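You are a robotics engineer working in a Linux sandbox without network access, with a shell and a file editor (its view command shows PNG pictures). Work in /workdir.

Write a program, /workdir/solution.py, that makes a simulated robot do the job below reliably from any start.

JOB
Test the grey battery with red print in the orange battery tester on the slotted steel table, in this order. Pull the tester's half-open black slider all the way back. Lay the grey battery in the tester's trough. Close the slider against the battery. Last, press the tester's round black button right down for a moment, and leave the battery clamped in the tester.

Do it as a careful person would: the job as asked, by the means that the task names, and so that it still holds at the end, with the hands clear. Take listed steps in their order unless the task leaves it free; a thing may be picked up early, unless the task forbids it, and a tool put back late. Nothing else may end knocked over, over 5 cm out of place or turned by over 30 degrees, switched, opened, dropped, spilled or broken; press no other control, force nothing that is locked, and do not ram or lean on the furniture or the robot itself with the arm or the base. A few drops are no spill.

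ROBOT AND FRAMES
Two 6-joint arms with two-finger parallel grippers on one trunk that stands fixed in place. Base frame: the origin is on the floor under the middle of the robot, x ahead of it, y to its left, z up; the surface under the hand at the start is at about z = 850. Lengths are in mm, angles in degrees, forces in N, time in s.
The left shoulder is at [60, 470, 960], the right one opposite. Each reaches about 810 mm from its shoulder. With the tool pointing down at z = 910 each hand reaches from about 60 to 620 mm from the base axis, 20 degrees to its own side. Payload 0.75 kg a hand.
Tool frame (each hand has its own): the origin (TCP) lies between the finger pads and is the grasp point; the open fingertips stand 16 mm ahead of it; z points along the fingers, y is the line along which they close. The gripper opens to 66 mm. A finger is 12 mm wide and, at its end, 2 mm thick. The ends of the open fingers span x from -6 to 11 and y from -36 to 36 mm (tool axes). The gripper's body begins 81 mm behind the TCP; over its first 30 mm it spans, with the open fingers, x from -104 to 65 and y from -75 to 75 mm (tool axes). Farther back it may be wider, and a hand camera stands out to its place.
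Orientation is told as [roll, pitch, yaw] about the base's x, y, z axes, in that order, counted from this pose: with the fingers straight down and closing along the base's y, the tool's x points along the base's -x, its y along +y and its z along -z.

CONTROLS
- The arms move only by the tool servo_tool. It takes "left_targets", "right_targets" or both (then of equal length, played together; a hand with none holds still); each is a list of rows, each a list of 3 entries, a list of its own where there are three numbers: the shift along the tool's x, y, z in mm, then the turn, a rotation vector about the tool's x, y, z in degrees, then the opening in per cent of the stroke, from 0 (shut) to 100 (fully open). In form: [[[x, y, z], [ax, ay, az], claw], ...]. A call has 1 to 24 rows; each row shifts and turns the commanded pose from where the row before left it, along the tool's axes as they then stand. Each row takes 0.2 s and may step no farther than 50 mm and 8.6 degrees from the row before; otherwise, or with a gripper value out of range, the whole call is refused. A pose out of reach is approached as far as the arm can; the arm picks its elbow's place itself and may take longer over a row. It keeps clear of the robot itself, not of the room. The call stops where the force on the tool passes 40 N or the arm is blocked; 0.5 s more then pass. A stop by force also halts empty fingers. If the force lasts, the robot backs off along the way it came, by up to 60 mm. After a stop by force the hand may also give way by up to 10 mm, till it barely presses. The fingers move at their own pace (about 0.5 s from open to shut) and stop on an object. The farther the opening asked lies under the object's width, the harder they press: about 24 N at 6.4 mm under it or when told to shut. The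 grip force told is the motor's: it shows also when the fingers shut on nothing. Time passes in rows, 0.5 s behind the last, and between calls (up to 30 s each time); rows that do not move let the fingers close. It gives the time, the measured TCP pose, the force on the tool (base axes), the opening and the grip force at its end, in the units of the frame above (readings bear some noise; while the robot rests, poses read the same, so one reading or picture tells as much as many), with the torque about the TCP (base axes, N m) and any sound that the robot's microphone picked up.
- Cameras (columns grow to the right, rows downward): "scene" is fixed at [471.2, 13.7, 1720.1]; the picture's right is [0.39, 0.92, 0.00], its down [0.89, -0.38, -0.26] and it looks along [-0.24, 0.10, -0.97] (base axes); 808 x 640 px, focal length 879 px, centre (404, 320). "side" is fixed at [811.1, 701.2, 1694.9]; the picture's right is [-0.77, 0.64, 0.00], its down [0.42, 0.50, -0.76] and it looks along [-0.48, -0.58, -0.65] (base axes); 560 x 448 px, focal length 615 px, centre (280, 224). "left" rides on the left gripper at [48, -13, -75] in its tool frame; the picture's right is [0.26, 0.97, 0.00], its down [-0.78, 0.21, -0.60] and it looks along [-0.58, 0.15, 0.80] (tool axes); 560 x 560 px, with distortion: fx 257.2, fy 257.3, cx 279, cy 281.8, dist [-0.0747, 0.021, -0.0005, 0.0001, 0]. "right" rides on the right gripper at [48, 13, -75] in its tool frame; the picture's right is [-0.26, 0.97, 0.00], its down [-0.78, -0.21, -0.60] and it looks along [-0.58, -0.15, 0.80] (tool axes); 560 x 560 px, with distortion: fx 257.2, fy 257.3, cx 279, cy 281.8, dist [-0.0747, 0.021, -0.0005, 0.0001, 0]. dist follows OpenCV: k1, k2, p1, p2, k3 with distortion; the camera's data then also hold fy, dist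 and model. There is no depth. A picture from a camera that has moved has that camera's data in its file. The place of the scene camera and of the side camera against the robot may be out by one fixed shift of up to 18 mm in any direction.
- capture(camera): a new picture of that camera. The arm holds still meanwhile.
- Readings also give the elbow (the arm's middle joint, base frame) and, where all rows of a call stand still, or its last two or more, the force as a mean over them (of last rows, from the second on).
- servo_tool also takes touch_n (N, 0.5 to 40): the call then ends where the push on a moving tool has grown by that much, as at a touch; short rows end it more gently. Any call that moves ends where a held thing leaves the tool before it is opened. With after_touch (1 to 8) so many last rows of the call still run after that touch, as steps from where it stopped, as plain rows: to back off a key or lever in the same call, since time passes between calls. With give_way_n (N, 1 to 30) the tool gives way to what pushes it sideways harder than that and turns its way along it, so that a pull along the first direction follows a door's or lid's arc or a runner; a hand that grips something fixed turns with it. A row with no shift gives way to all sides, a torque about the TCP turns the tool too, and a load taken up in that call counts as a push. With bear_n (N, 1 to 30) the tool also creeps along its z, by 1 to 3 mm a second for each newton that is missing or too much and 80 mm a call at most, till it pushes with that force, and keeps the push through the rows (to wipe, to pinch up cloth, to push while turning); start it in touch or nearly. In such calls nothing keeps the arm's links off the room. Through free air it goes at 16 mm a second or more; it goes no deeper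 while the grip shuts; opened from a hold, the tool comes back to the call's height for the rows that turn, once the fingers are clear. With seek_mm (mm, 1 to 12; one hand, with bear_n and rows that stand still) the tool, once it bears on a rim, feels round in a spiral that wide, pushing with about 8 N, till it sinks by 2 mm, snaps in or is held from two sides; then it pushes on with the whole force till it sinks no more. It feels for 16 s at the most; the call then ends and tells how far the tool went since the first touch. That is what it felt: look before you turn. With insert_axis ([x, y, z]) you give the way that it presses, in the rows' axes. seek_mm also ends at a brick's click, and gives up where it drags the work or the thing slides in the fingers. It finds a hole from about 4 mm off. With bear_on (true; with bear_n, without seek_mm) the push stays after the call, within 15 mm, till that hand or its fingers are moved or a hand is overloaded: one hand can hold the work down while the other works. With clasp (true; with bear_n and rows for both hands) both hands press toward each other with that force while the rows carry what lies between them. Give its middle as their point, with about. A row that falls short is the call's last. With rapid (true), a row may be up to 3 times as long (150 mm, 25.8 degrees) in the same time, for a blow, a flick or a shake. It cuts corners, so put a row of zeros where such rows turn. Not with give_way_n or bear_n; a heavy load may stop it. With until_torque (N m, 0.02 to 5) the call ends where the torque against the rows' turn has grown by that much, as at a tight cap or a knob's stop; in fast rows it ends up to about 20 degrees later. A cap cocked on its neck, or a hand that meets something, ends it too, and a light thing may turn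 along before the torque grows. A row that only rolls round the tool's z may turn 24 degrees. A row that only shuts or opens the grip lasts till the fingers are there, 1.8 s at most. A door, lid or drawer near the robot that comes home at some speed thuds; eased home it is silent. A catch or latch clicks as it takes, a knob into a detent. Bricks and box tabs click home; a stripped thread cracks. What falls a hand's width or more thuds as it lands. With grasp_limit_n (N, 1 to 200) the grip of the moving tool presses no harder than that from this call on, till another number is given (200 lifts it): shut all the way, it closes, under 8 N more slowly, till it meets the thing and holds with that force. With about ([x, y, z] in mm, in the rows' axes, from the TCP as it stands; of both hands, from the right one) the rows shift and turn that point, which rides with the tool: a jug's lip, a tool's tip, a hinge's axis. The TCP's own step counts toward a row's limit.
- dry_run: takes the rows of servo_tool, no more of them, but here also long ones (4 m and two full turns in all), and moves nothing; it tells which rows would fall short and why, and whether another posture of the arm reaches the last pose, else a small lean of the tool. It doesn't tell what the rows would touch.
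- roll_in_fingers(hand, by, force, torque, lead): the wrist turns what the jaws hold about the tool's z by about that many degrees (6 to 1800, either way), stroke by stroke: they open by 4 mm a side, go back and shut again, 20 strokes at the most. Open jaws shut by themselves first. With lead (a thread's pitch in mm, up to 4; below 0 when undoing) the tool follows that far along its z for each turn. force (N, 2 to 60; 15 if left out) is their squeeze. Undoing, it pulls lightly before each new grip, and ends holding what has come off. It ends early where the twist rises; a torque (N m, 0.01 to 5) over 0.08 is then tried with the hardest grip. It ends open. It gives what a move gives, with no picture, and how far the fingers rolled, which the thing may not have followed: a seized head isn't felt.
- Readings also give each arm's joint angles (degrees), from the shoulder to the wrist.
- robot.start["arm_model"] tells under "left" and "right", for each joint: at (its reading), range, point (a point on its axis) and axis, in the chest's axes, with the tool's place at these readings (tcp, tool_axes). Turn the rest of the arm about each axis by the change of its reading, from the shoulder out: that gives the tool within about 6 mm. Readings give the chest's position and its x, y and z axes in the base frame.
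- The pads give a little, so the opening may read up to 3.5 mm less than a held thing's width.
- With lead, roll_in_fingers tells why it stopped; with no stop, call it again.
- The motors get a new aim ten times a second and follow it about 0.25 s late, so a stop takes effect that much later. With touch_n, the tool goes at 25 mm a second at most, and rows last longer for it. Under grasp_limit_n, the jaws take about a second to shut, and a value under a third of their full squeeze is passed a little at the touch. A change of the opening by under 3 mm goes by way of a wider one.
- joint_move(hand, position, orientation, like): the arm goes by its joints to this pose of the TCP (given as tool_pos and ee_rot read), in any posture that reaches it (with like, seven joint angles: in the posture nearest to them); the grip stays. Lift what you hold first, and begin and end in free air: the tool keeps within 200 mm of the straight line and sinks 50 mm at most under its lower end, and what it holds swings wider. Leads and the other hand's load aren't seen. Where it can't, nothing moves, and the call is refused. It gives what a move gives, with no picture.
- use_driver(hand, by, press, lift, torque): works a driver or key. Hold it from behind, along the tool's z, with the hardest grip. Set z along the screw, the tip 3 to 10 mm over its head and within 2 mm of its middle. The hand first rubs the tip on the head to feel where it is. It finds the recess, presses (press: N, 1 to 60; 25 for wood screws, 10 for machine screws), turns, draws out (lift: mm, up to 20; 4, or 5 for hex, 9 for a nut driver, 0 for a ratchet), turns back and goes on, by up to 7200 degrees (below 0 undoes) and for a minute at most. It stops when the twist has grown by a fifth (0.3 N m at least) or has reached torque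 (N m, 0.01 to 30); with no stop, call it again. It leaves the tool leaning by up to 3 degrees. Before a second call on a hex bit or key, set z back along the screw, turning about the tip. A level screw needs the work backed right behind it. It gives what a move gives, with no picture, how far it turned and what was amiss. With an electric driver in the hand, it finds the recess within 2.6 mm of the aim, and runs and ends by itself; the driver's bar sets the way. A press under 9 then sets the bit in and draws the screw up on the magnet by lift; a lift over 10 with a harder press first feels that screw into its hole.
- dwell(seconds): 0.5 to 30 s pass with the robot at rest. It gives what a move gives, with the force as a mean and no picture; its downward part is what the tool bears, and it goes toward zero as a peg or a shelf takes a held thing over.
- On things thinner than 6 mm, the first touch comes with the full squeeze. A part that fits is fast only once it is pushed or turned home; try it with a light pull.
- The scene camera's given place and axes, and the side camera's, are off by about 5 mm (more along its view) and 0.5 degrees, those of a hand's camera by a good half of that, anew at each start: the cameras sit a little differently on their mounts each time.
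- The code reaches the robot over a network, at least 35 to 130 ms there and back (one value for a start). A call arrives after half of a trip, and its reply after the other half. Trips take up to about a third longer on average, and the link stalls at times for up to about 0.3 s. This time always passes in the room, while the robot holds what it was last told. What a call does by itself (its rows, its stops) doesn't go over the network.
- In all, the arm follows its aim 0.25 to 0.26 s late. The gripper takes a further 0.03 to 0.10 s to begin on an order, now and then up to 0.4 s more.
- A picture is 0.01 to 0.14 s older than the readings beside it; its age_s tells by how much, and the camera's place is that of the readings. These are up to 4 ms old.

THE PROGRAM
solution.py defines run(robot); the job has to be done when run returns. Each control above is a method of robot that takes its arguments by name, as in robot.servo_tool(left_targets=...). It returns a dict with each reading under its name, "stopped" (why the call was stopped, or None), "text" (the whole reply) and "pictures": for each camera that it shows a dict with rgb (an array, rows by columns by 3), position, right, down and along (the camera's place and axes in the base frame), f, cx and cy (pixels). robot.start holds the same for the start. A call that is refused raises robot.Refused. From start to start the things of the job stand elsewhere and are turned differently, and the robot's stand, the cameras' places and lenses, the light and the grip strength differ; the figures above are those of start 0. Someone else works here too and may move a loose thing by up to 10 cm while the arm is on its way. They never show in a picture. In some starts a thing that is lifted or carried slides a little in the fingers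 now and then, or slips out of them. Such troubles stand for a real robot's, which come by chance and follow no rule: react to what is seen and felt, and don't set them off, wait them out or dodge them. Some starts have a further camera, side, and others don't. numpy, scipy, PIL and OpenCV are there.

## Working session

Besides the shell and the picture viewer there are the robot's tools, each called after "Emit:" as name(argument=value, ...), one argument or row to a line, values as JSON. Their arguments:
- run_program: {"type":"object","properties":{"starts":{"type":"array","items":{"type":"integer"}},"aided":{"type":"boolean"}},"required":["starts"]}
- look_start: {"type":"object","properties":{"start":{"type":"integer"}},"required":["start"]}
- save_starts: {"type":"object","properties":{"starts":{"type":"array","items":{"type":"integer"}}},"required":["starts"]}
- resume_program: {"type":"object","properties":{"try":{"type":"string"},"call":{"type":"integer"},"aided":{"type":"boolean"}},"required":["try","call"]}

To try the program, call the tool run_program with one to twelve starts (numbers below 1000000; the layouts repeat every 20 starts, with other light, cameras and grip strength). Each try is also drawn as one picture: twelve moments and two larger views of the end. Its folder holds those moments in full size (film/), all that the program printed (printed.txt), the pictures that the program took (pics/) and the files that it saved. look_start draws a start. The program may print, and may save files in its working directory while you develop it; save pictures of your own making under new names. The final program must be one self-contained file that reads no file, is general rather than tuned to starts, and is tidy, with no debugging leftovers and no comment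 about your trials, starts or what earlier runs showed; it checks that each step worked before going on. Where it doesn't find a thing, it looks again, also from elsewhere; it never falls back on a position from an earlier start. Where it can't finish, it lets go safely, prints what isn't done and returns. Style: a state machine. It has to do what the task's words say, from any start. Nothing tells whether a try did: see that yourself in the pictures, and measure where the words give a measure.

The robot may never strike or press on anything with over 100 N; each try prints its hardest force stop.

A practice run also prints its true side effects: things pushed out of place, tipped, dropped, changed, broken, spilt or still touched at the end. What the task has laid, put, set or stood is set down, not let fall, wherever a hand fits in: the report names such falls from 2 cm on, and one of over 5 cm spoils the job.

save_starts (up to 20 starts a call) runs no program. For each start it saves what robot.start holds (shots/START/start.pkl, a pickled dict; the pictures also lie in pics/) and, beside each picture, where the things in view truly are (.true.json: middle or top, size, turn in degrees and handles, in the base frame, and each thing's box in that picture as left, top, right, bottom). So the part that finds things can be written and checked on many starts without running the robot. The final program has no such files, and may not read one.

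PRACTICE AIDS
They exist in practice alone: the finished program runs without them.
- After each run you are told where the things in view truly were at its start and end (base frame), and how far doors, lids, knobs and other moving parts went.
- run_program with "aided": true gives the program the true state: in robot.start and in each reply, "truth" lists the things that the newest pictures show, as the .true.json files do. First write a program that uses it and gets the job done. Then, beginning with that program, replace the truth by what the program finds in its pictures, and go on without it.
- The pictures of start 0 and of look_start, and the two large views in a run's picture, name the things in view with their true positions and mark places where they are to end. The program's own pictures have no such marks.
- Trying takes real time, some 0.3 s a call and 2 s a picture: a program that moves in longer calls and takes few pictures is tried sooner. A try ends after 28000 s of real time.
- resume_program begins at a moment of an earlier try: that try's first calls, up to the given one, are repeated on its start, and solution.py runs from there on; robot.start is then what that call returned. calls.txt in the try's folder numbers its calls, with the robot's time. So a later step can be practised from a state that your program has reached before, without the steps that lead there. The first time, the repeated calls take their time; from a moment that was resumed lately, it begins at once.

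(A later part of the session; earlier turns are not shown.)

Emit:
run_program(
  starts=[1111,1232,1353,1474,1595,1716,1837,1958,2080,2201],
)

```text
start 1111: the program ran to its end; ended at 164 s after 122 calls; force stops 0; side effects: none; picture: runs/013_start1111/film.png
truly, at the start (base frame, mm): tester contact slider middle [392.0, -155.0, 890.0], slid to 13.0 (shut 0.0, open 30.0); zinc carbon battery middle [483.0, 108.0, 875.0], turned -52.0 degrees; battery tester trough top [392.0, -117.0, 872.0], turned -90.0 degrees; battery test button middle [354.0, -165.0, 876.0], slid to -0.0 (shut 0.0, open 3.0); battery tester middle [380.0, -130.0, 874.0], turned -90.0 degrees; alkaline battery middle [543.0, 1.0, 879.0], turned -115.0 degrees; alkaline battery middle [543.0, 58.0, 879.0], turned -140.0 degrees; rechargeable battery middle [595.0, -1.0, 879.0], turned -65.0 degrees; rechargeable battery middle [595.0, 56.0, 879.0], turned -90.0 degrees; battery tray middle [595.0, 30.0, 858.0], turned -88.0 degrees; light meter switch middle [556.0, -382.0, 923.0], turned to -18.0 degrees (shut -18.0, open 18.0); alkaline battery middle [647.0, 54.0, 879.0], turned -40.0 degrees; light meter middle [595.0, -350.0, 878.0], turned -90.0 degrees
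truly, at the end (base frame, mm): tester contact slider middle [394.0, -142.0, 890.0], slid to 0.0 (shut 0.0, open 30.0); zinc carbon battery middle [396.0, -110.0, 885.0], turned -180.0 degrees; battery tester trough top [394.0, -117.0, 872.0], turned -90.0 degrees; battery test button middle [356.0, -165.0, 876.0], slid to -0.0 (shut 0.0, open 3.0); light meter switch middle [556.0, -382.0, 923.0], turned to -18.0 degrees (shut -18.0, open 18.0); battery tester middle [382.0, -130.0, 874.0], turned -90.0 degrees; light meter middle [595.0, -350.0, 878.0], turned -90.0 degrees; torch head middle [673.0, 476.0, 901.0], turned -90.0 degrees; optical fibre middle [700.0, 348.0, 910.0]; sprung fixture plate middle [674.0, 545.0, 907.0], slid to -0.0 (shut 0.0, open 4.0); alkaline battery middle [543.0, 58.0, 879.0], turned -140.0 degrees
truly, parts that move: tester contact slider slides from 0 (shut) to 30 (open) mm: 13 at the start, -0 to 30 on the way, 0 at the end; battery test button slides from 0 (shut) to 3 (open) mm: -0 at the start, -0 to 3 on the way, -0 at the end; light meter switch turns from -18 (shut) to 18 (open) degrees: -18 at the start, -18 to -18 on the way, -18 at the end; limit switch roller lever turns from 0 (shut) to 9 (open) degrees: -0 at the start, -0 to -0 on the way, -0 at the end; sprung fixture plate slides from 0 (shut) to 4 (open) mm: -0 at the start, -0 to -0 on the way, -0 at the end
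The battery is tested and stays clamped in the tester.

start 1232: the program ran to its end; ended at 169 s after 120 calls; force stops 0; side effects: none; picture: runs/013_start1232/film.png
truly, at the start (base frame, mm): tester contact slider middle [393.0, -105.0, 890.0], slid to 13.0 (shut 0.0, open 30.0); zinc carbon battery middle [343.0, 105.0, 875.0], turned -106.0 degrees; battery tester trough top [393.0, -67.0, 872.0], turned -90.0 degrees; battery test button middle [355.0, -115.0, 876.0], slid to -0.0 (shut 0.0, open 3.0); battery tester middle [380.0, -80.0, 874.0], turned -90.0 degrees; alkaline battery middle [543.0, 51.0, 879.0], turned -115.0 degrees; alkaline battery middle [543.0, 108.0, 879.0], turned -140.0 degrees; light meter switch middle [556.0, -332.0, 923.0], turned to -18.0 degrees (shut -18.0, open 18.0); rechargeable battery middle [595.0, 49.0, 879.0], turned -65.0 degrees; rechargeable battery middle [595.0, 106.0, 879.0], turned -90.0 degrees; battery tray middle [595.0, 80.0, 858.0], turned -88.0 degrees; light meter middle [595.0, -300.0, 878.0], turned -90.0 degrees; alkaline battery middle [647.0, 104.0, 879.0], turned -40.0 degrees
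truly, at the end (base frame, mm): tester contact slider middle [393.0, -91.0, 890.0], slid to 0.0 (shut 0.0, open 30.0); zinc carbon battery middle [395.0, -60.0, 885.0], turned -180.0 degrees; battery tester trough top [392.0, -67.0, 872.0], turned -90.0 degrees; battery test button middle [355.0, -115.0, 876.0], slid to -0.0 (shut 0.0, open 3.0); light meter switch middle [556.0, -332.0, 923.0], turned to -18.0 degrees (shut -18.0, open 18.0); light meter middle [595.0, -300.0, 878.0], turned -90.0 degrees; battery tester middle [380.0, -80.0, 874.0], turned -90.0 degrees; limit switch roller lever middle [643.0, 466.0, 876.0], turned to -0.0 degrees (shut 0.0, open 9.0); alkaline battery middle [543.0, 108.0, 879.0], turned -140.0 degrees; torch head middle [673.0, 527.0, 901.0], turned -90.0 degrees; rechargeable battery middle [595.0, 106.0, 879.0], turned -90.0 degrees; alkaline battery middle [543.0, 51.0, 879.0], turned -115.0 degrees; sprung fixture plate middle [674.0, 595.0, 907.0], slid to -0.0 (shut 0.0, open 4.0)
truly, parts that move: tester contact slider slides from 0 (shut) to 30 (open) mm: 13 at the start, -0 to 30 on the way, 0 at the end; battery test button slides from 0 (shut) to 3 (open) mm: -0 at the start, -0 to 3 on the way, -0 at the end; light meter switch turns from -18 (shut) to 18 (open) degrees: -18 at the start, -18 to -18 on the way, -18 at the end; sprung fixture plate slides from 0 (shut) to 4 (open) mm: -0 at the start, -0 to -0 on the way, -0 at the end; green torch switch slides from 0 (shut) to 7 (open) mm: 0 at the start, 0 to 0 on the way, 0 at the end; limit switch roller lever turns from 0 (shut) to 9 (open) degrees: -0 at the start, -0 to -0 on the way, -0 at the end
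The battery is tested and stays clamped in the tester.

start 1353: the program ran to its end; ended at 141 s after 96 calls; force stops 0; side effects: none; picture: runs/013_start1353/film.png
truly, at the start (base frame, mm): tester contact slider middle [392.0, -105.0, 890.0], slid to 13.0 (shut 0.0, open 30.0); zinc carbon battery middle [322.0, 121.0, 875.0], turned -142.0 degrees; battery tester trough top [392.0, -67.0, 872.0], turned -90.0 degrees; battery test button middle [354.0, -115.0, 876.0], slid to -0.0 (shut 0.0, open 3.0); battery tester middle [380.0, -80.0, 874.0], turned -90.0 degrees; alkaline battery middle [543.0, 108.0, 879.0], turned -140.0 degrees; alkaline battery middle [543.0, 51.0, 879.0], turned -115.0 degrees; rechargeable battery middle [595.0, 106.0, 879.0], turned -90.0 degrees; rechargeable battery middle [595.0, 49.0, 879.0], turned -65.0 degrees; battery tray middle [595.0, 80.0, 858.0], turned -88.0 degrees; alkaline battery middle [647.0, 104.0, 879.0], turned -40.0 degrees; light meter switch middle [556.0, -332.0, 923.0], turned to -18.0 degrees (shut -18.0, open 18.0); light meter middle [595.0, -300.0, 878.0], turned -90.0 degrees; torch bulb middle [715.0, -20.0, 869.0], turned -90.0 degrees
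truly, at the end (base frame, mm): tester contact slider middle [392.0, -92.0, 890.0], slid to 0.0 (shut 0.0, open 30.0); zinc carbon battery middle [394.0, -60.0, 885.0], turned 180.0 degrees; battery tester trough top [392.0, -67.0, 872.0], turned -90.0 degrees; battery test button middle [354.0, -115.0, 876.0], slid to -0.0 (shut 0.0, open 3.0); light meter switch middle [556.0, -332.0, 923.0], turned to -18.0 degrees (shut -18.0, open 18.0); light meter middle [595.0, -300.0, 878.0], turned -90.0 degrees; battery tester middle [380.0, -80.0, 874.0], turned -90.0 degrees; alkaline battery middle [543.0, 108.0, 879.0], turned -140.0 degrees; optical fibre middle [700.0, 398.0, 910.0]; rechargeable battery middle [595.0, 106.0, 879.0], turned -90.0 degrees; alkaline battery middle [543.0, 51.0, 879.0], turned -115.0 degrees
truly, parts that move: tester contact slider slides from 0 (shut) to 30 (open) mm: 13 at the start, -0 to 30 on the way, 0 at the end; battery test button slides from 0 (shut) to 3 (open) mm: -0 at the start, -0 to 3 on the way, -0 at the end; light meter switch turns from -18 (shut) to 18 (open) degrees: -18 at the start, -18 to -18 on the way, -18 at the end; limit switch roller lever turns from 0 (shut) to 9 (open) degrees: -0 at the start, -0 to -0 on the way, -0 at the end
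The battery is tested and stays clamped in the tester.

start 1474: the program ran to its end; ended at 200 s after 135 calls; force stops 0; side effects: none; picture: runs/013_start1474/film.png
truly, at the start (base frame, mm): tester contact slider middle [393.0, -55.0, 890.0], slid to 13.0 (shut 0.0, open 30.0); zinc carbon battery middle [482.0, 224.0, 875.0], turned -78.0 degrees; battery tester trough top [393.0, -17.0, 872.0], turned -90.0 degrees; battery test button middle [355.0, -65.0, 876.0], slid to -0.0 (shut 0.0, open 3.0); battery tester middle [380.0, -30.0, 874.0], turned -90.0 degrees; alkaline battery middle [543.0, 101.0, 879.0], turned -115.0 degrees; alkaline battery middle [543.0, 158.0, 879.0], turned -140.0 degrees; light meter switch middle [556.0, -282.0, 923.0], turned to -18.0 degrees (shut -18.0, open 18.0); rechargeable battery middle [595.0, 99.0, 879.0], turned -65.0 degrees; rechargeable battery middle [595.0, 156.0, 879.0], turned -90.0 degrees; battery tray middle [595.0, 130.0, 858.0], turned -88.0 degrees; light meter middle [595.0, -250.0, 878.0], turned -90.0 degrees; alkaline battery middle [647.0, 154.0, 879.0], turned -40.0 degrees
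truly, at the end (base frame, mm): tester contact slider middle [391.0, -44.0, 890.0], slid to 0.0 (shut 0.0, open 30.0); zinc carbon battery middle [393.0, -12.0, 885.0], turned 180.0 degrees; battery tester trough top [391.0, -19.0, 872.0], turned -90.0 degrees; battery test button middle [353.0, -67.0, 876.0], slid to -0.0 (shut 0.0, open 3.0); light meter switch middle [556.0, -282.0, 923.0], turned to -18.0 degrees (shut -18.0, open 18.0); light meter middle [595.0, -250.0, 878.0], turned -90.0 degrees; alkaline battery middle [543.0, 158.0, 879.0], turned -140.0 degrees; limit switch roller lever middle [643.0, 516.0, 876.0], turned to -0.0 degrees (shut 0.0, open 9.0); battery tester middle [379.0, -32.0, 874.0], turned -90.0 degrees; rechargeable battery middle [595.0, 156.0, 879.0], turned -90.0 degrees; alkaline battery middle [543.0, 101.0, 879.0], turned -115.0 degrees; battery tray middle [595.0, 130.0, 858.0], turned -88.0 degrees; rechargeable battery middle [595.0, 99.0, 879.0], turned -65.0 degrees; alkaline battery middle [647.0, 154.0, 879.0], turned -40.0 degrees
truly, parts that move: tester contact slider slides from 0 (shut) to 30 (open) mm: 13 at the start, -0 to 30 on the way, 0 at the end; battery test button slides from 0 (shut) to 3 (open) mm: -0 at the start, -0 to 3 on the way, -0 at the end; light meter switch turns from -18 (shut) to 18 (open) degrees: -18 at the start, -18 to -18 on the way, -18 at the end; limit switch roller lever turns from 0 (shut) to 9 (open) degrees: -0 at the start, -0 to -0 on the way, -0 at the end
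The battery is tested and stays clamped in the tester.

start 1595: the program ran to its end; ended at 173 s after 124 calls; force stops 0; side effects: none; picture: runs/013_start1595/film.png
truly, at the start (base frame, mm): tester contact slider middle [393.0, -105.0, 890.0], slid to 13.0 (shut 0.0, open 30.0); zinc carbon battery middle [400.0, 203.0, 875.0], turned -169.0 degrees; battery tester trough top [393.0, -67.0, 872.0], turned -90.0 degrees; battery test button middle [355.0, -115.0, 876.0], slid to -0.0 (shut 0.0, open 3.0); battery tester middle [380.0, -80.0, 874.0], turned -90.0 degrees; light meter switch middle [556.0, -332.0, 923.0], turned to -18.0 degrees (shut -18.0, open 18.0); alkaline battery middle [543.0, 108.0, 879.0], turned -140.0 degrees; alkaline battery middle [543.0, 51.0, 879.0], turned -115.0 degrees; light meter middle [595.0, -300.0, 878.0], turned -90.0 degrees; rechargeable battery middle [595.0, 106.0, 879.0], turned -90.0 degrees; rechargeable battery middle [595.0, 49.0, 879.0], turned -65.0 degrees; battery tray middle [595.0, 80.0, 858.0], turned -88.0 degrees; alkaline battery middle [647.0, 104.0, 879.0], turned -40.0 degrees
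truly, at the end (base frame, mm): tester contact slider middle [394.0, -92.0, 890.0], slid to 0.0 (shut 0.0, open 30.0); zinc carbon battery middle [394.0, -60.0, 885.0], turned 0.0 degrees; battery tester trough top [394.0, -67.0, 872.0], turned -90.0 degrees; battery test button middle [355.0, -115.0, 876.0], slid to -0.0 (shut 0.0, open 3.0); light meter switch middle [556.0, -332.0, 923.0], turned to -18.0 degrees (shut -18.0, open 18.0); light meter middle [595.0, -300.0, 878.0], turned -90.0 degrees; battery tester middle [381.0, -80.0, 874.0], turned -90.0 degrees; limit switch roller lever middle [643.0, 466.0, 876.0], turned to -0.0 degrees (shut 0.0, open 9.0); alkaline battery middle [543.0, 108.0, 879.0], turned -140.0 degrees; optical fibre middle [700.0, 398.0, 910.0]; torch head middle [673.0, 527.0, 901.0], turned -90.0 degrees; rechargeable battery middle [595.0, 106.0, 879.0], turned -90.0 degrees; sprung fixture plate middle [674.0, 595.0, 907.0], slid to -0.0 (shut 0.0, open 4.0); alkaline battery middle [543.0, 51.0, 879.0], turned -115.0 degrees; optical fibre middle [658.0, 659.0, 956.0]
truly, parts that move: tester contact slider slides from 0 (shut) to 30 (open) mm: 13 at the start, -0 to 30 on the way, 0 at the end; battery test button slides from 0 (shut) to 3 (open) mm: -0 at the start, -0 to 3 on the way, -0 at the end; light meter switch turns from -18 (shut) to 18 (open) degrees: -18 at the start, -18 to -18 on the way, -18 at the end; limit switch roller lever turns from 0 (shut) to 9 (open) degrees: -0 at the start, -0 to -0 on the way, -0 at the end; sprung fixture plate slides from 0 (shut) to 4 (open) mm: -0 at the start, -0 to -0 on the way, -0 at the end
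The battery is tested and stays clamped in the tester.

start 1716: the program ran to its end; ended at 186 s after 135 calls; force stops 0; side effects: none; picture: runs/013_start1716/film.png
truly, at the start (base frame, mm): tester contact slider middle [393.0, -155.0, 890.0], slid to 13.0 (shut 0.0, open 30.0); zinc carbon battery middle [429.0, 52.0, 875.0], turned -166.0 degrees; battery tester trough top [393.0, -117.0, 872.0], turned -90.0 degrees; battery test button middle [355.0, -165.0, 876.0], slid to -0.0 (shut 0.0, open 3.0); battery tester middle [380.0, -130.0, 874.0], turned -90.0 degrees; alkaline battery middle [543.0, 58.0, 879.0], turned -140.0 degrees; alkaline battery middle [543.0, 1.0, 879.0], turned -115.0 degrees; rechargeable battery middle [595.0, 56.0, 879.0], turned -90.0 degrees; rechargeable battery middle [595.0, -1.0, 879.0], turned -65.0 degrees; light meter switch middle [556.0, -382.0, 923.0], turned to -18.0 degrees (shut -18.0, open 18.0); battery tray middle [595.0, 30.0, 858.0], turned -88.0 degrees; alkaline battery middle [647.0, 54.0, 879.0], turned -40.0 degrees; light meter middle [595.0, -350.0, 878.0], turned -90.0 degrees
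truly, at the end (base frame, mm): tester contact slider middle [393.0, -141.0, 890.0], slid to 0.0 (shut 0.0, open 30.0); zinc carbon battery middle [394.0, -109.0, 885.0], turned -179.0 degrees; battery tester trough top [393.0, -116.0, 872.0], turned -89.0 degrees; battery test button middle [355.0, -165.0, 876.0], slid to -0.0 (shut 0.0, open 3.0); light meter switch middle [556.0, -382.0, 923.0], turned to -18.0 degrees (shut -18.0, open 18.0); battery tester middle [380.0, -129.0, 874.0], turned -89.0 degrees; light meter middle [595.0, -350.0, 878.0], turned -90.0 degrees; torch head middle [673.0, 477.0, 901.0], turned -90.0 degrees; optical fibre middle [700.0, 348.0, 910.0]; sprung fixture plate middle [674.0, 545.0, 907.0], slid to -0.0 (shut 0.0, open 4.0); alkaline battery middle [543.0, 58.0, 879.0], turned -140.0 degrees
truly, parts that move: tester contact slider slides from 0 (shut) to 30 (open) mm: 13 at the start, -0 to 30 on the way, 0 at the end; battery test button slides from 0 (shut) to 3 (open) mm: -0 at the start, -0 to 3 on the way, -0 at the end; light meter switch turns from -18 (shut) to 18 (open) degrees: -18 at the start, -18 to -18 on the way, -18 at the end; limit switch roller lever turns from 0 (shut) to 9 (open) degrees: -0 at the start, -0 to -0 on the way, -0 at the end; sprung fixture plate slides from 0 (shut) to 4 (open) mm: -0 at the start, -0 to -0 on the way, -0 at the end; red torch switch slides from 0 (shut) to 7 (open) mm: 0 at the start, 0 to 0 on the way, 0 at the end
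The battery is tested and stays clamped in the tester.

start 1837: the program ran to its end; ended at 189 s after 135 calls; force stops 0; side effects: none; picture: runs/013_start1837/film.png
truly, at the start (base frame, mm): tester contact slider middle [392.0, -105.0, 890.0], slid to 13.0 (shut 0.0, open 30.0); zinc carbon battery middle [432.0, 137.0, 875.0], turned -180.0 degrees; battery tester trough top [392.0, -67.0, 872.0], turned -90.0 degrees; battery test button middle [354.0, -115.0, 876.0], slid to -0.0 (shut 0.0, open 3.0); battery tester middle [380.0, -80.0, 874.0], turned -90.0 degrees; alkaline battery middle [543.0, 51.0, 879.0], turned -115.0 degrees; alkaline battery middle [543.0, 108.0, 879.0], turned -140.0 degrees; rechargeable battery middle [595.0, 49.0, 879.0], turned -65.0 degrees; rechargeable battery middle [595.0, 106.0, 879.0], turned -90.0 degrees; battery tray middle [595.0, 80.0, 858.0], turned -88.0 degrees; light meter switch middle [556.0, -332.0, 923.0], turned to -18.0 degrees (shut -18.0, open 18.0); alkaline battery middle [647.0, 104.0, 879.0], turned -40.0 degrees; light meter middle [595.0, -300.0, 878.0], turned -90.0 degrees
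truly, at the end (base frame, mm): tester contact slider middle [392.0, -93.0, 890.0], slid to 0.0 (shut 0.0, open 30.0); zinc carbon battery middle [393.0, -61.0, 885.0], turned 0.0 degrees; battery tester trough top [392.0, -68.0, 872.0], turned -90.0 degrees; battery test button middle [354.0, -116.0, 876.0], slid to -0.0 (shut 0.0, open 3.0); light meter switch middle [556.0, -332.0, 923.0], turned to -18.0 degrees (shut -18.0, open 18.0); light meter middle [595.0, -300.0, 878.0], turned -90.0 degrees; battery tester middle [379.0, -81.0, 874.0], turned -90.0 degrees; limit switch roller lever middle [643.0, 465.0, 876.0], turned to -0.0 degrees (shut 0.0, open 9.0); alkaline battery middle [543.0, 108.0, 879.0], turned -140.0 degrees; torch head middle [673.0, 526.0, 901.0], turned -90.0 degrees; rechargeable battery middle [595.0, 106.0, 879.0], turned -90.0 degrees; alkaline battery middle [543.0, 51.0, 879.0], turned -115.0 degrees; sprung fixture plate middle [674.0, 595.0, 907.0], slid to -0.0 (shut 0.0, open 4.0)
truly, parts that move: tester contact slider slides from 0 (shut) to 30 (open) mm: 13 at the start, -0 to 30 on the way, 0 at the end; battery test button slides from 0 (shut) to 3 (open) mm: -0 at the start, -0 to 3 on the way, -0 at the end; light meter switch turns from -18 (shut) to 18 (open) degrees: -18 at the start, -18 to -18 on the way, -18 at the end; sprung fixture plate slides from 0 (shut) to 4 (open) mm: -0 at the start, -0 to -0 on the way, -0 at the end; limit switch roller lever turns from 0 (shut) to 9 (open) degrees: -0 at the start, -0 to -0 on the way, -0 at the end
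The battery is tested and stays clamped in the tester.

start 1958: the program ran to its end; ended at 184 s after 135 calls; force stops 0; side effects: none; picture: runs/013_start1958/film.png
truly, at the start (base frame, mm): tester contact slider middle [393.0, -55.0, 890.0], slid to 13.0 (shut 0.0, open 30.0); zinc carbon battery middle [298.0, 121.0, 875.0], turned -23.0 degrees; battery tester trough top [393.0, -17.0, 872.0], turned -90.0 degrees; battery test button middle [355.0, -65.0, 876.0], slid to -0.0 (shut 0.0, open 3.0); battery tester middle [380.0, -30.0, 874.0], turned -90.0 degrees; light meter switch middle [556.0, -282.0, 923.0], turned to -18.0 degrees (shut -18.0, open 18.0); light meter middle [595.0, -250.0, 878.0], turned -90.0 degrees; alkaline battery middle [543.0, 101.0, 879.0], turned -115.0 degrees; alkaline battery middle [543.0, 158.0, 879.0], turned -140.0 degrees; rechargeable battery middle [595.0, 99.0, 879.0], turned -65.0 degrees; rechargeable battery middle [595.0, 156.0, 879.0], turned -90.0 degrees; battery tray middle [595.0, 130.0, 858.0], turned -88.0 degrees; alkaline battery middle [647.0, 154.0, 879.0], turned -40.0 degrees; blackened torch bulb middle [715.0, -50.0, 869.0], turned -90.0 degrees; bulb rack middle [715.0, -30.0, 858.0], turned -90.0 degrees
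truly, at the end (base frame, mm): tester contact slider middle [394.0, -41.0, 890.0], slid to 0.0 (shut 0.0, open 30.0); zinc carbon battery middle [397.0, -9.0, 885.0], turned 180.0 degrees; battery tester trough top [394.0, -16.0, 872.0], turned -90.0 degrees; battery test button middle [356.0, -64.0, 876.0], slid to -0.0 (shut 0.0, open 3.0); light meter switch middle [556.0, -282.0, 923.0], turned to -18.0 degrees (shut -18.0, open 18.0); light meter middle [595.0, -250.0, 878.0], turned -90.0 degrees; alkaline battery middle [543.0, 158.0, 879.0], turned -140.0 degrees; limit switch roller lever middle [643.0, 516.0, 876.0], turned to -0.0 degrees (shut 0.0, open 9.0); rechargeable battery middle [595.0, 156.0, 879.0], turned -90.0 degrees; alkaline battery middle [543.0, 101.0, 879.0], turned -115.0 degrees; battery tester middle [382.0, -29.0, 874.0], turned -90.0 degrees; optical fibre middle [700.0, 448.0, 910.0]; battery tray middle [595.0, 130.0, 858.0], turned -88.0 degrees; rechargeable battery middle [595.0, 99.0, 879.0], turned -65.0 degrees; alkaline battery middle [647.0, 154.0, 879.0], turned -40.0 degrees
truly, parts that move: tester contact slider slides from 0 (shut) to 30 (open) mm: 13 at the start, -0 to 30 on the way, 0 at the end; battery test button slides from 0 (shut) to 3 (open) mm: -0 at the start, -0 to 3 on the way, -0 at the end; light meter switch turns from -18 (shut) to 18 (open) degrees: -18 at the start, -18 to -18 on the way, -18 at the end; limit switch roller lever turns from 0 (shut) to 9 (open) degrees: -0 at the start, -0 to -0 on the way, -0 at the end
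The battery is tested and stays clamped in the tester.

start 2080: the program ran to its end; ended at 181 s after 125 calls; force stops 0; side effects: none; picture: runs/013_start2080/film.png
truly, at the start (base frame, mm): tester contact slider middle [393.0, -55.0, 890.0], slid to 13.0 (shut 0.0, open 30.0); zinc carbon battery middle [454.0, 218.0, 875.0], turned -7.0 degrees; battery tester trough top [393.0, -17.0, 872.0], turned -90.0 degrees; battery test button middle [355.0, -65.0, 876.0], slid to -0.0 (shut 0.0, open 3.0); battery tester middle [380.0, -30.0, 874.0], turned -90.0 degrees; alkaline battery middle [543.0, 101.0, 879.0], turned -115.0 degrees; alkaline battery middle [543.0, 158.0, 879.0], turned -140.0 degrees; rechargeable battery middle [595.0, 99.0, 879.0], turned -65.0 degrees; rechargeable battery middle [595.0, 156.0, 879.0], turned -90.0 degrees; light meter switch middle [556.0, -282.0, 923.0], turned to -18.0 degrees (shut -18.0, open 18.0); battery tray middle [595.0, 130.0, 858.0], turned -88.0 degrees; alkaline battery middle [647.0, 154.0, 879.0], turned -40.0 degrees; light meter middle [595.0, -250.0, 878.0], turned -90.0 degrees; torch bulb middle [715.0, 30.0, 869.0], turned -90.0 degrees; torch bulb middle [715.0, -10.0, 869.0], turned -90.0 degrees; bulb rack middle [715.0, -30.0, 858.0], turned -90.0 degrees
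truly, at the end (base frame, mm): tester contact slider middle [392.0, -42.0, 890.0], slid to 0.0 (shut 0.0, open 30.0); zinc carbon battery middle [392.0, -10.0, 885.0], turned -180.0 degrees; battery tester trough top [392.0, -17.0, 872.0], turned -90.0 degrees; battery test button middle [354.0, -65.0, 876.0], slid to -0.0 (shut 0.0, open 3.0); light meter switch middle [556.0, -282.0, 923.0], turned to -18.0 degrees (shut -18.0, open 18.0); light meter middle [595.0, -250.0, 878.0], turned -90.0 degrees; alkaline battery middle [543.0, 158.0, 879.0], turned -140.0 degrees; limit switch roller lever middle [643.0, 516.0, 876.0], turned to -0.0 degrees (shut 0.0, open 9.0); rechargeable battery middle [595.0, 156.0, 879.0], turned -90.0 degrees; alkaline battery middle [543.0, 101.0, 879.0], turned -115.0 degrees; battery tester middle [380.0, -30.0, 874.0], turned -90.0 degrees; battery tray middle [595.0, 130.0, 858.0], turned -88.0 degrees; rechargeable battery middle [595.0, 99.0, 879.0], turned -65.0 degrees; alkaline battery middle [647.0, 154.0, 879.0], turned -40.0 degrees; torch head middle [673.0, 577.0, 901.0], turned -90.0 degrees
truly, parts that move: tester contact slider slides from 0 (shut) to 30 (open) mm: 13 at the start, -0 to 30 on the way, 0 at the end; battery test button slides from 0 (shut) to 3 (open) mm: -0 at the start, -0 to 3 on the way, -0 at the end; light meter switch turns from -18 (shut) to 18 (open) degrees: -18 at the start, -18 to -18 on the way, -18 at the end; limit switch roller lever turns from 0 (shut) to 9 (open) degrees: -0 at the start, -0 to -0 on the way, -0 at the end
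The battery is tested and stays clamped in the tester.

start 2201: the program ran to its end; ended at 171 s after 129 calls; force stops 0; side effects: none; picture: runs/013_start2201/film.png
truly, at the start (base frame, mm): tester contact slider middle [392.0, -55.0, 890.0], slid to 13.0 (shut 0.0, open 30.0); zinc carbon battery middle [476.0, 173.0, 875.0], turned -129.0 degrees; battery tester trough top [392.0, -17.0, 872.0], turned -90.0 degrees; battery test button middle [354.0, -65.0, 876.0], slid to -0.0 (shut 0.0, open 3.0); light meter switch middle [556.0, -282.0, 923.0], turned to -18.0 degrees (shut -18.0, open 18.0); battery tester middle [380.0, -30.0, 874.0], turned -90.0 degrees; alkaline battery middle [543.0, 158.0, 879.0], turned -140.0 degrees; light meter middle [595.0, -250.0, 878.0], turned -90.0 degrees; alkaline battery middle [543.0, 101.0, 879.0], turned -115.0 degrees; rechargeable battery middle [595.0, 156.0, 879.0], turned -90.0 degrees; rechargeable battery middle [595.0, 99.0, 879.0], turned -65.0 degrees; battery tray middle [595.0, 130.0, 858.0], turned -88.0 degrees; alkaline battery middle [647.0, 154.0, 879.0], turned -40.0 degrees; blackened torch bulb middle [715.0, -50.0, 869.0], turned -90.0 degrees; bulb rack middle [715.0, -30.0, 858.0], turned -90.0 degrees; torch bulb middle [715.0, -10.0, 869.0], turned -90.0 degrees
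truly, at the end (base frame, mm): tester contact slider middle [391.0, -40.0, 890.0], slid to 0.0 (shut 0.0, open 30.0); zinc carbon battery middle [393.0, -9.0, 885.0], turned 180.0 degrees; battery tester trough top [391.0, -16.0, 872.0], turned -90.0 degrees; battery test button middle [352.0, -63.0, 876.0], slid to -0.0 (shut 0.0, open 3.0); light meter switch middle [556.0, -282.0, 923.0], turned to -18.0 degrees (shut -18.0, open 18.0); light meter middle [595.0, -250.0, 878.0], turned -90.0 degrees; alkaline battery middle [543.0, 158.0, 879.0], turned -140.0 degrees; rechargeable battery middle [595.0, 156.0, 879.0], turned -90.0 degrees; alkaline battery middle [543.0, 101.0, 879.0], turned -115.0 degrees; battery tester middle [378.0, -29.0, 874.0], turned -90.0 degrees; limit switch roller lever middle [643.0, 515.0, 876.0], turned to -0.0 degrees (shut 0.0, open 9.0); battery tray middle [595.0, 130.0, 858.0], turned -88.0 degrees; rechargeable battery middle [595.0, 99.0, 879.0], turned -65.0 degrees; alkaline battery middle [647.0, 154.0, 879.0], turned -40.0 degrees; torch head middle [673.0, 576.0, 901.0], turned -90.0 degrees
truly, parts that move: tester contact slider slides from 0 (shut) to 30 (open) mm: 13 at the start, -0 to 30 on the way, 0 at the end; battery test button slides from 0 (shut) to 3 (open) mm: -0 at the start, -0 to 3 on the way, -0 at the end; light meter switch turns from -18 (shut) to 18 (open) degrees: -18 at the start, -18 to -18 on the way, -18 at the end; limit switch roller lever turns from 0 (shut) to 9 (open) degrees: -0 at the start, -0 to -0 on the way, -0 at the end
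The battery is tested and stays clamped in the tester.
```

View /workdir/runs/013_start1474/film.png

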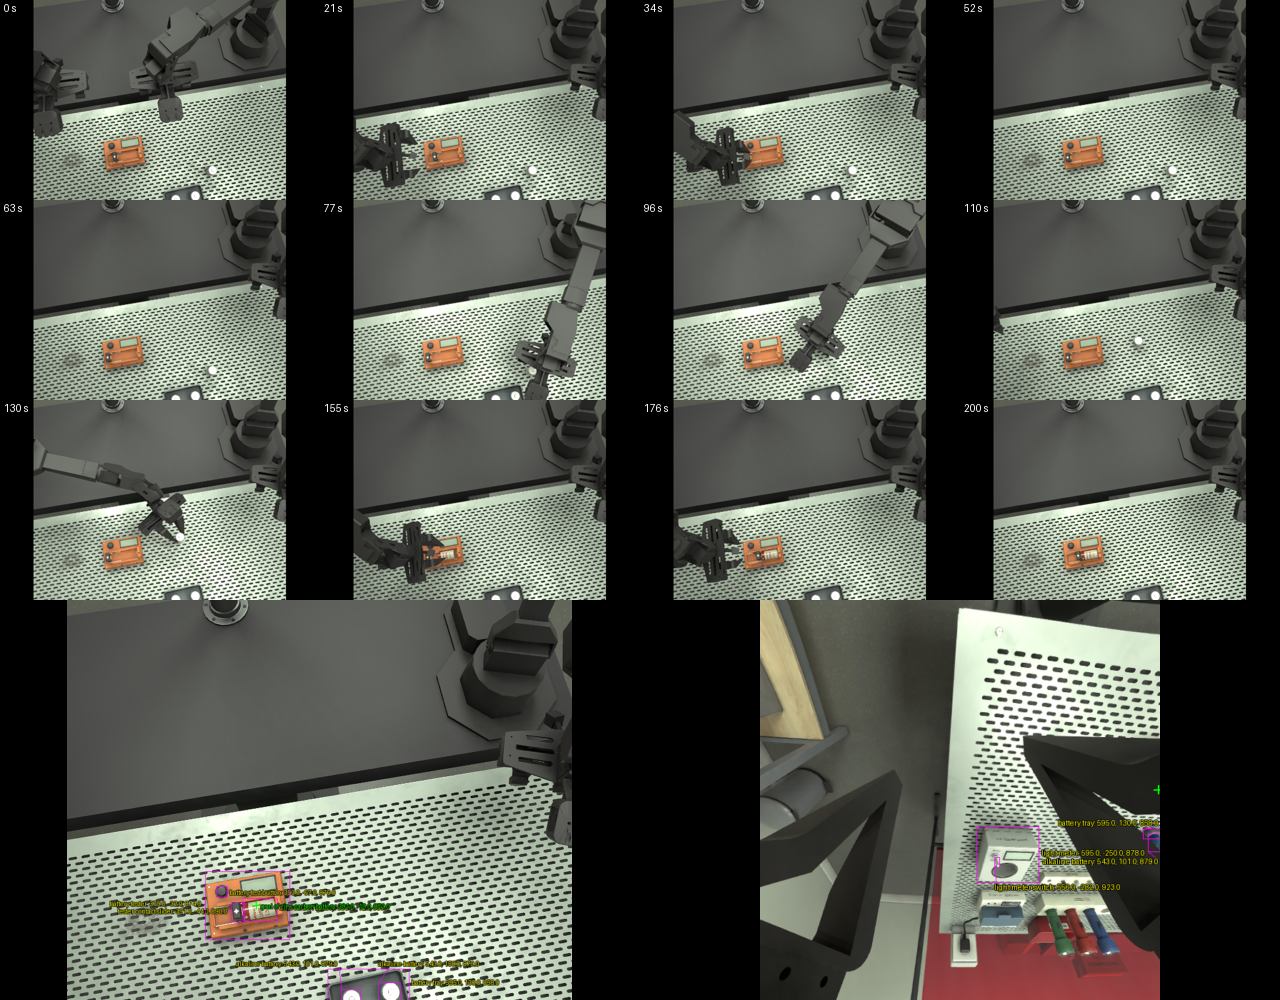

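```bash
cd /workdir && for d in runs/013_*; do echo "$d: $(cat $d/printed.txt | tr '\n' ' ')  side:$(ls $d/pics | grep -c side) last:$(ls $d/pics/*right.png | tail -1 | xargs basename)"; done; ls runs/013_start1474; tail -30 runs/013_start1474/calls.txt | cut -c1-160
```

```text
runs/013_start1111: The battery is tested and stays clamped in the tester.   side:2 last:146_right.png
runs/013_start1232: The battery is tested and stays clamped in the tester.   side:2 last:144_right.png
runs/013_start1353: The battery is tested and stays clamped in the tester.   side:2 last:116_right.png
runs/013_start1474: The battery is tested and stays clamped in the tester.   side:4 last:161_right.png
runs/013_start1595: The battery is tested and stays clamped in the tester.   side:2 last:148_right.png
runs/013_start1716: The battery is tested and stays clamped in the tester.   side:2 last:159_right.png
runs/013_start1837: The battery is tested and stays clamped in the tester.   side:4 last:160_right.png
runs/013_start1958: The battery is tested and stays clamped in the tester.   side:2 last:159_right.png
runs/013_start2080: The battery is tested and stays clamped in the tester.   side:2 last:149_right.png
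runs/013_start2201: The battery is tested and stays clamped in the tester.   side:2 last:153_right.png
calls.txt
film
film.png
pics
printed.txt
solution.py
106 157.6 s servo_tool
107 157.7 s capture
108 159.2 s servo_tool
109 161.3 s servo_tool
110 161.4 s capture
111 163.2 s servo_tool
112 163.3 s capture
113 165.7 s servo_tool
114 167.2 s servo_tool
115 170.7 s servo_tool
116 171.9 s servo_tool
117 174.2 s servo_tool
118 175.9 s servo_tool
119 176.0 s capture
120 177.4 s servo_tool
121 179.7 s servo_tool
122 179.8 s capture
123 181.8 s servo_tool
124 182.0 s capture
125 183.9 s servo_tool
126 185.5 s servo_tool
127 187.8 s servo_tool
128 189.3 s servo_tool
129 191.0 s servo_tool
130 191.1 s capture
131 194.2 s servo_tool
132 194.3 s capture
133 197.1 s servo_tool
134 197.2 s capture
135 200.0 s servo_tool
```

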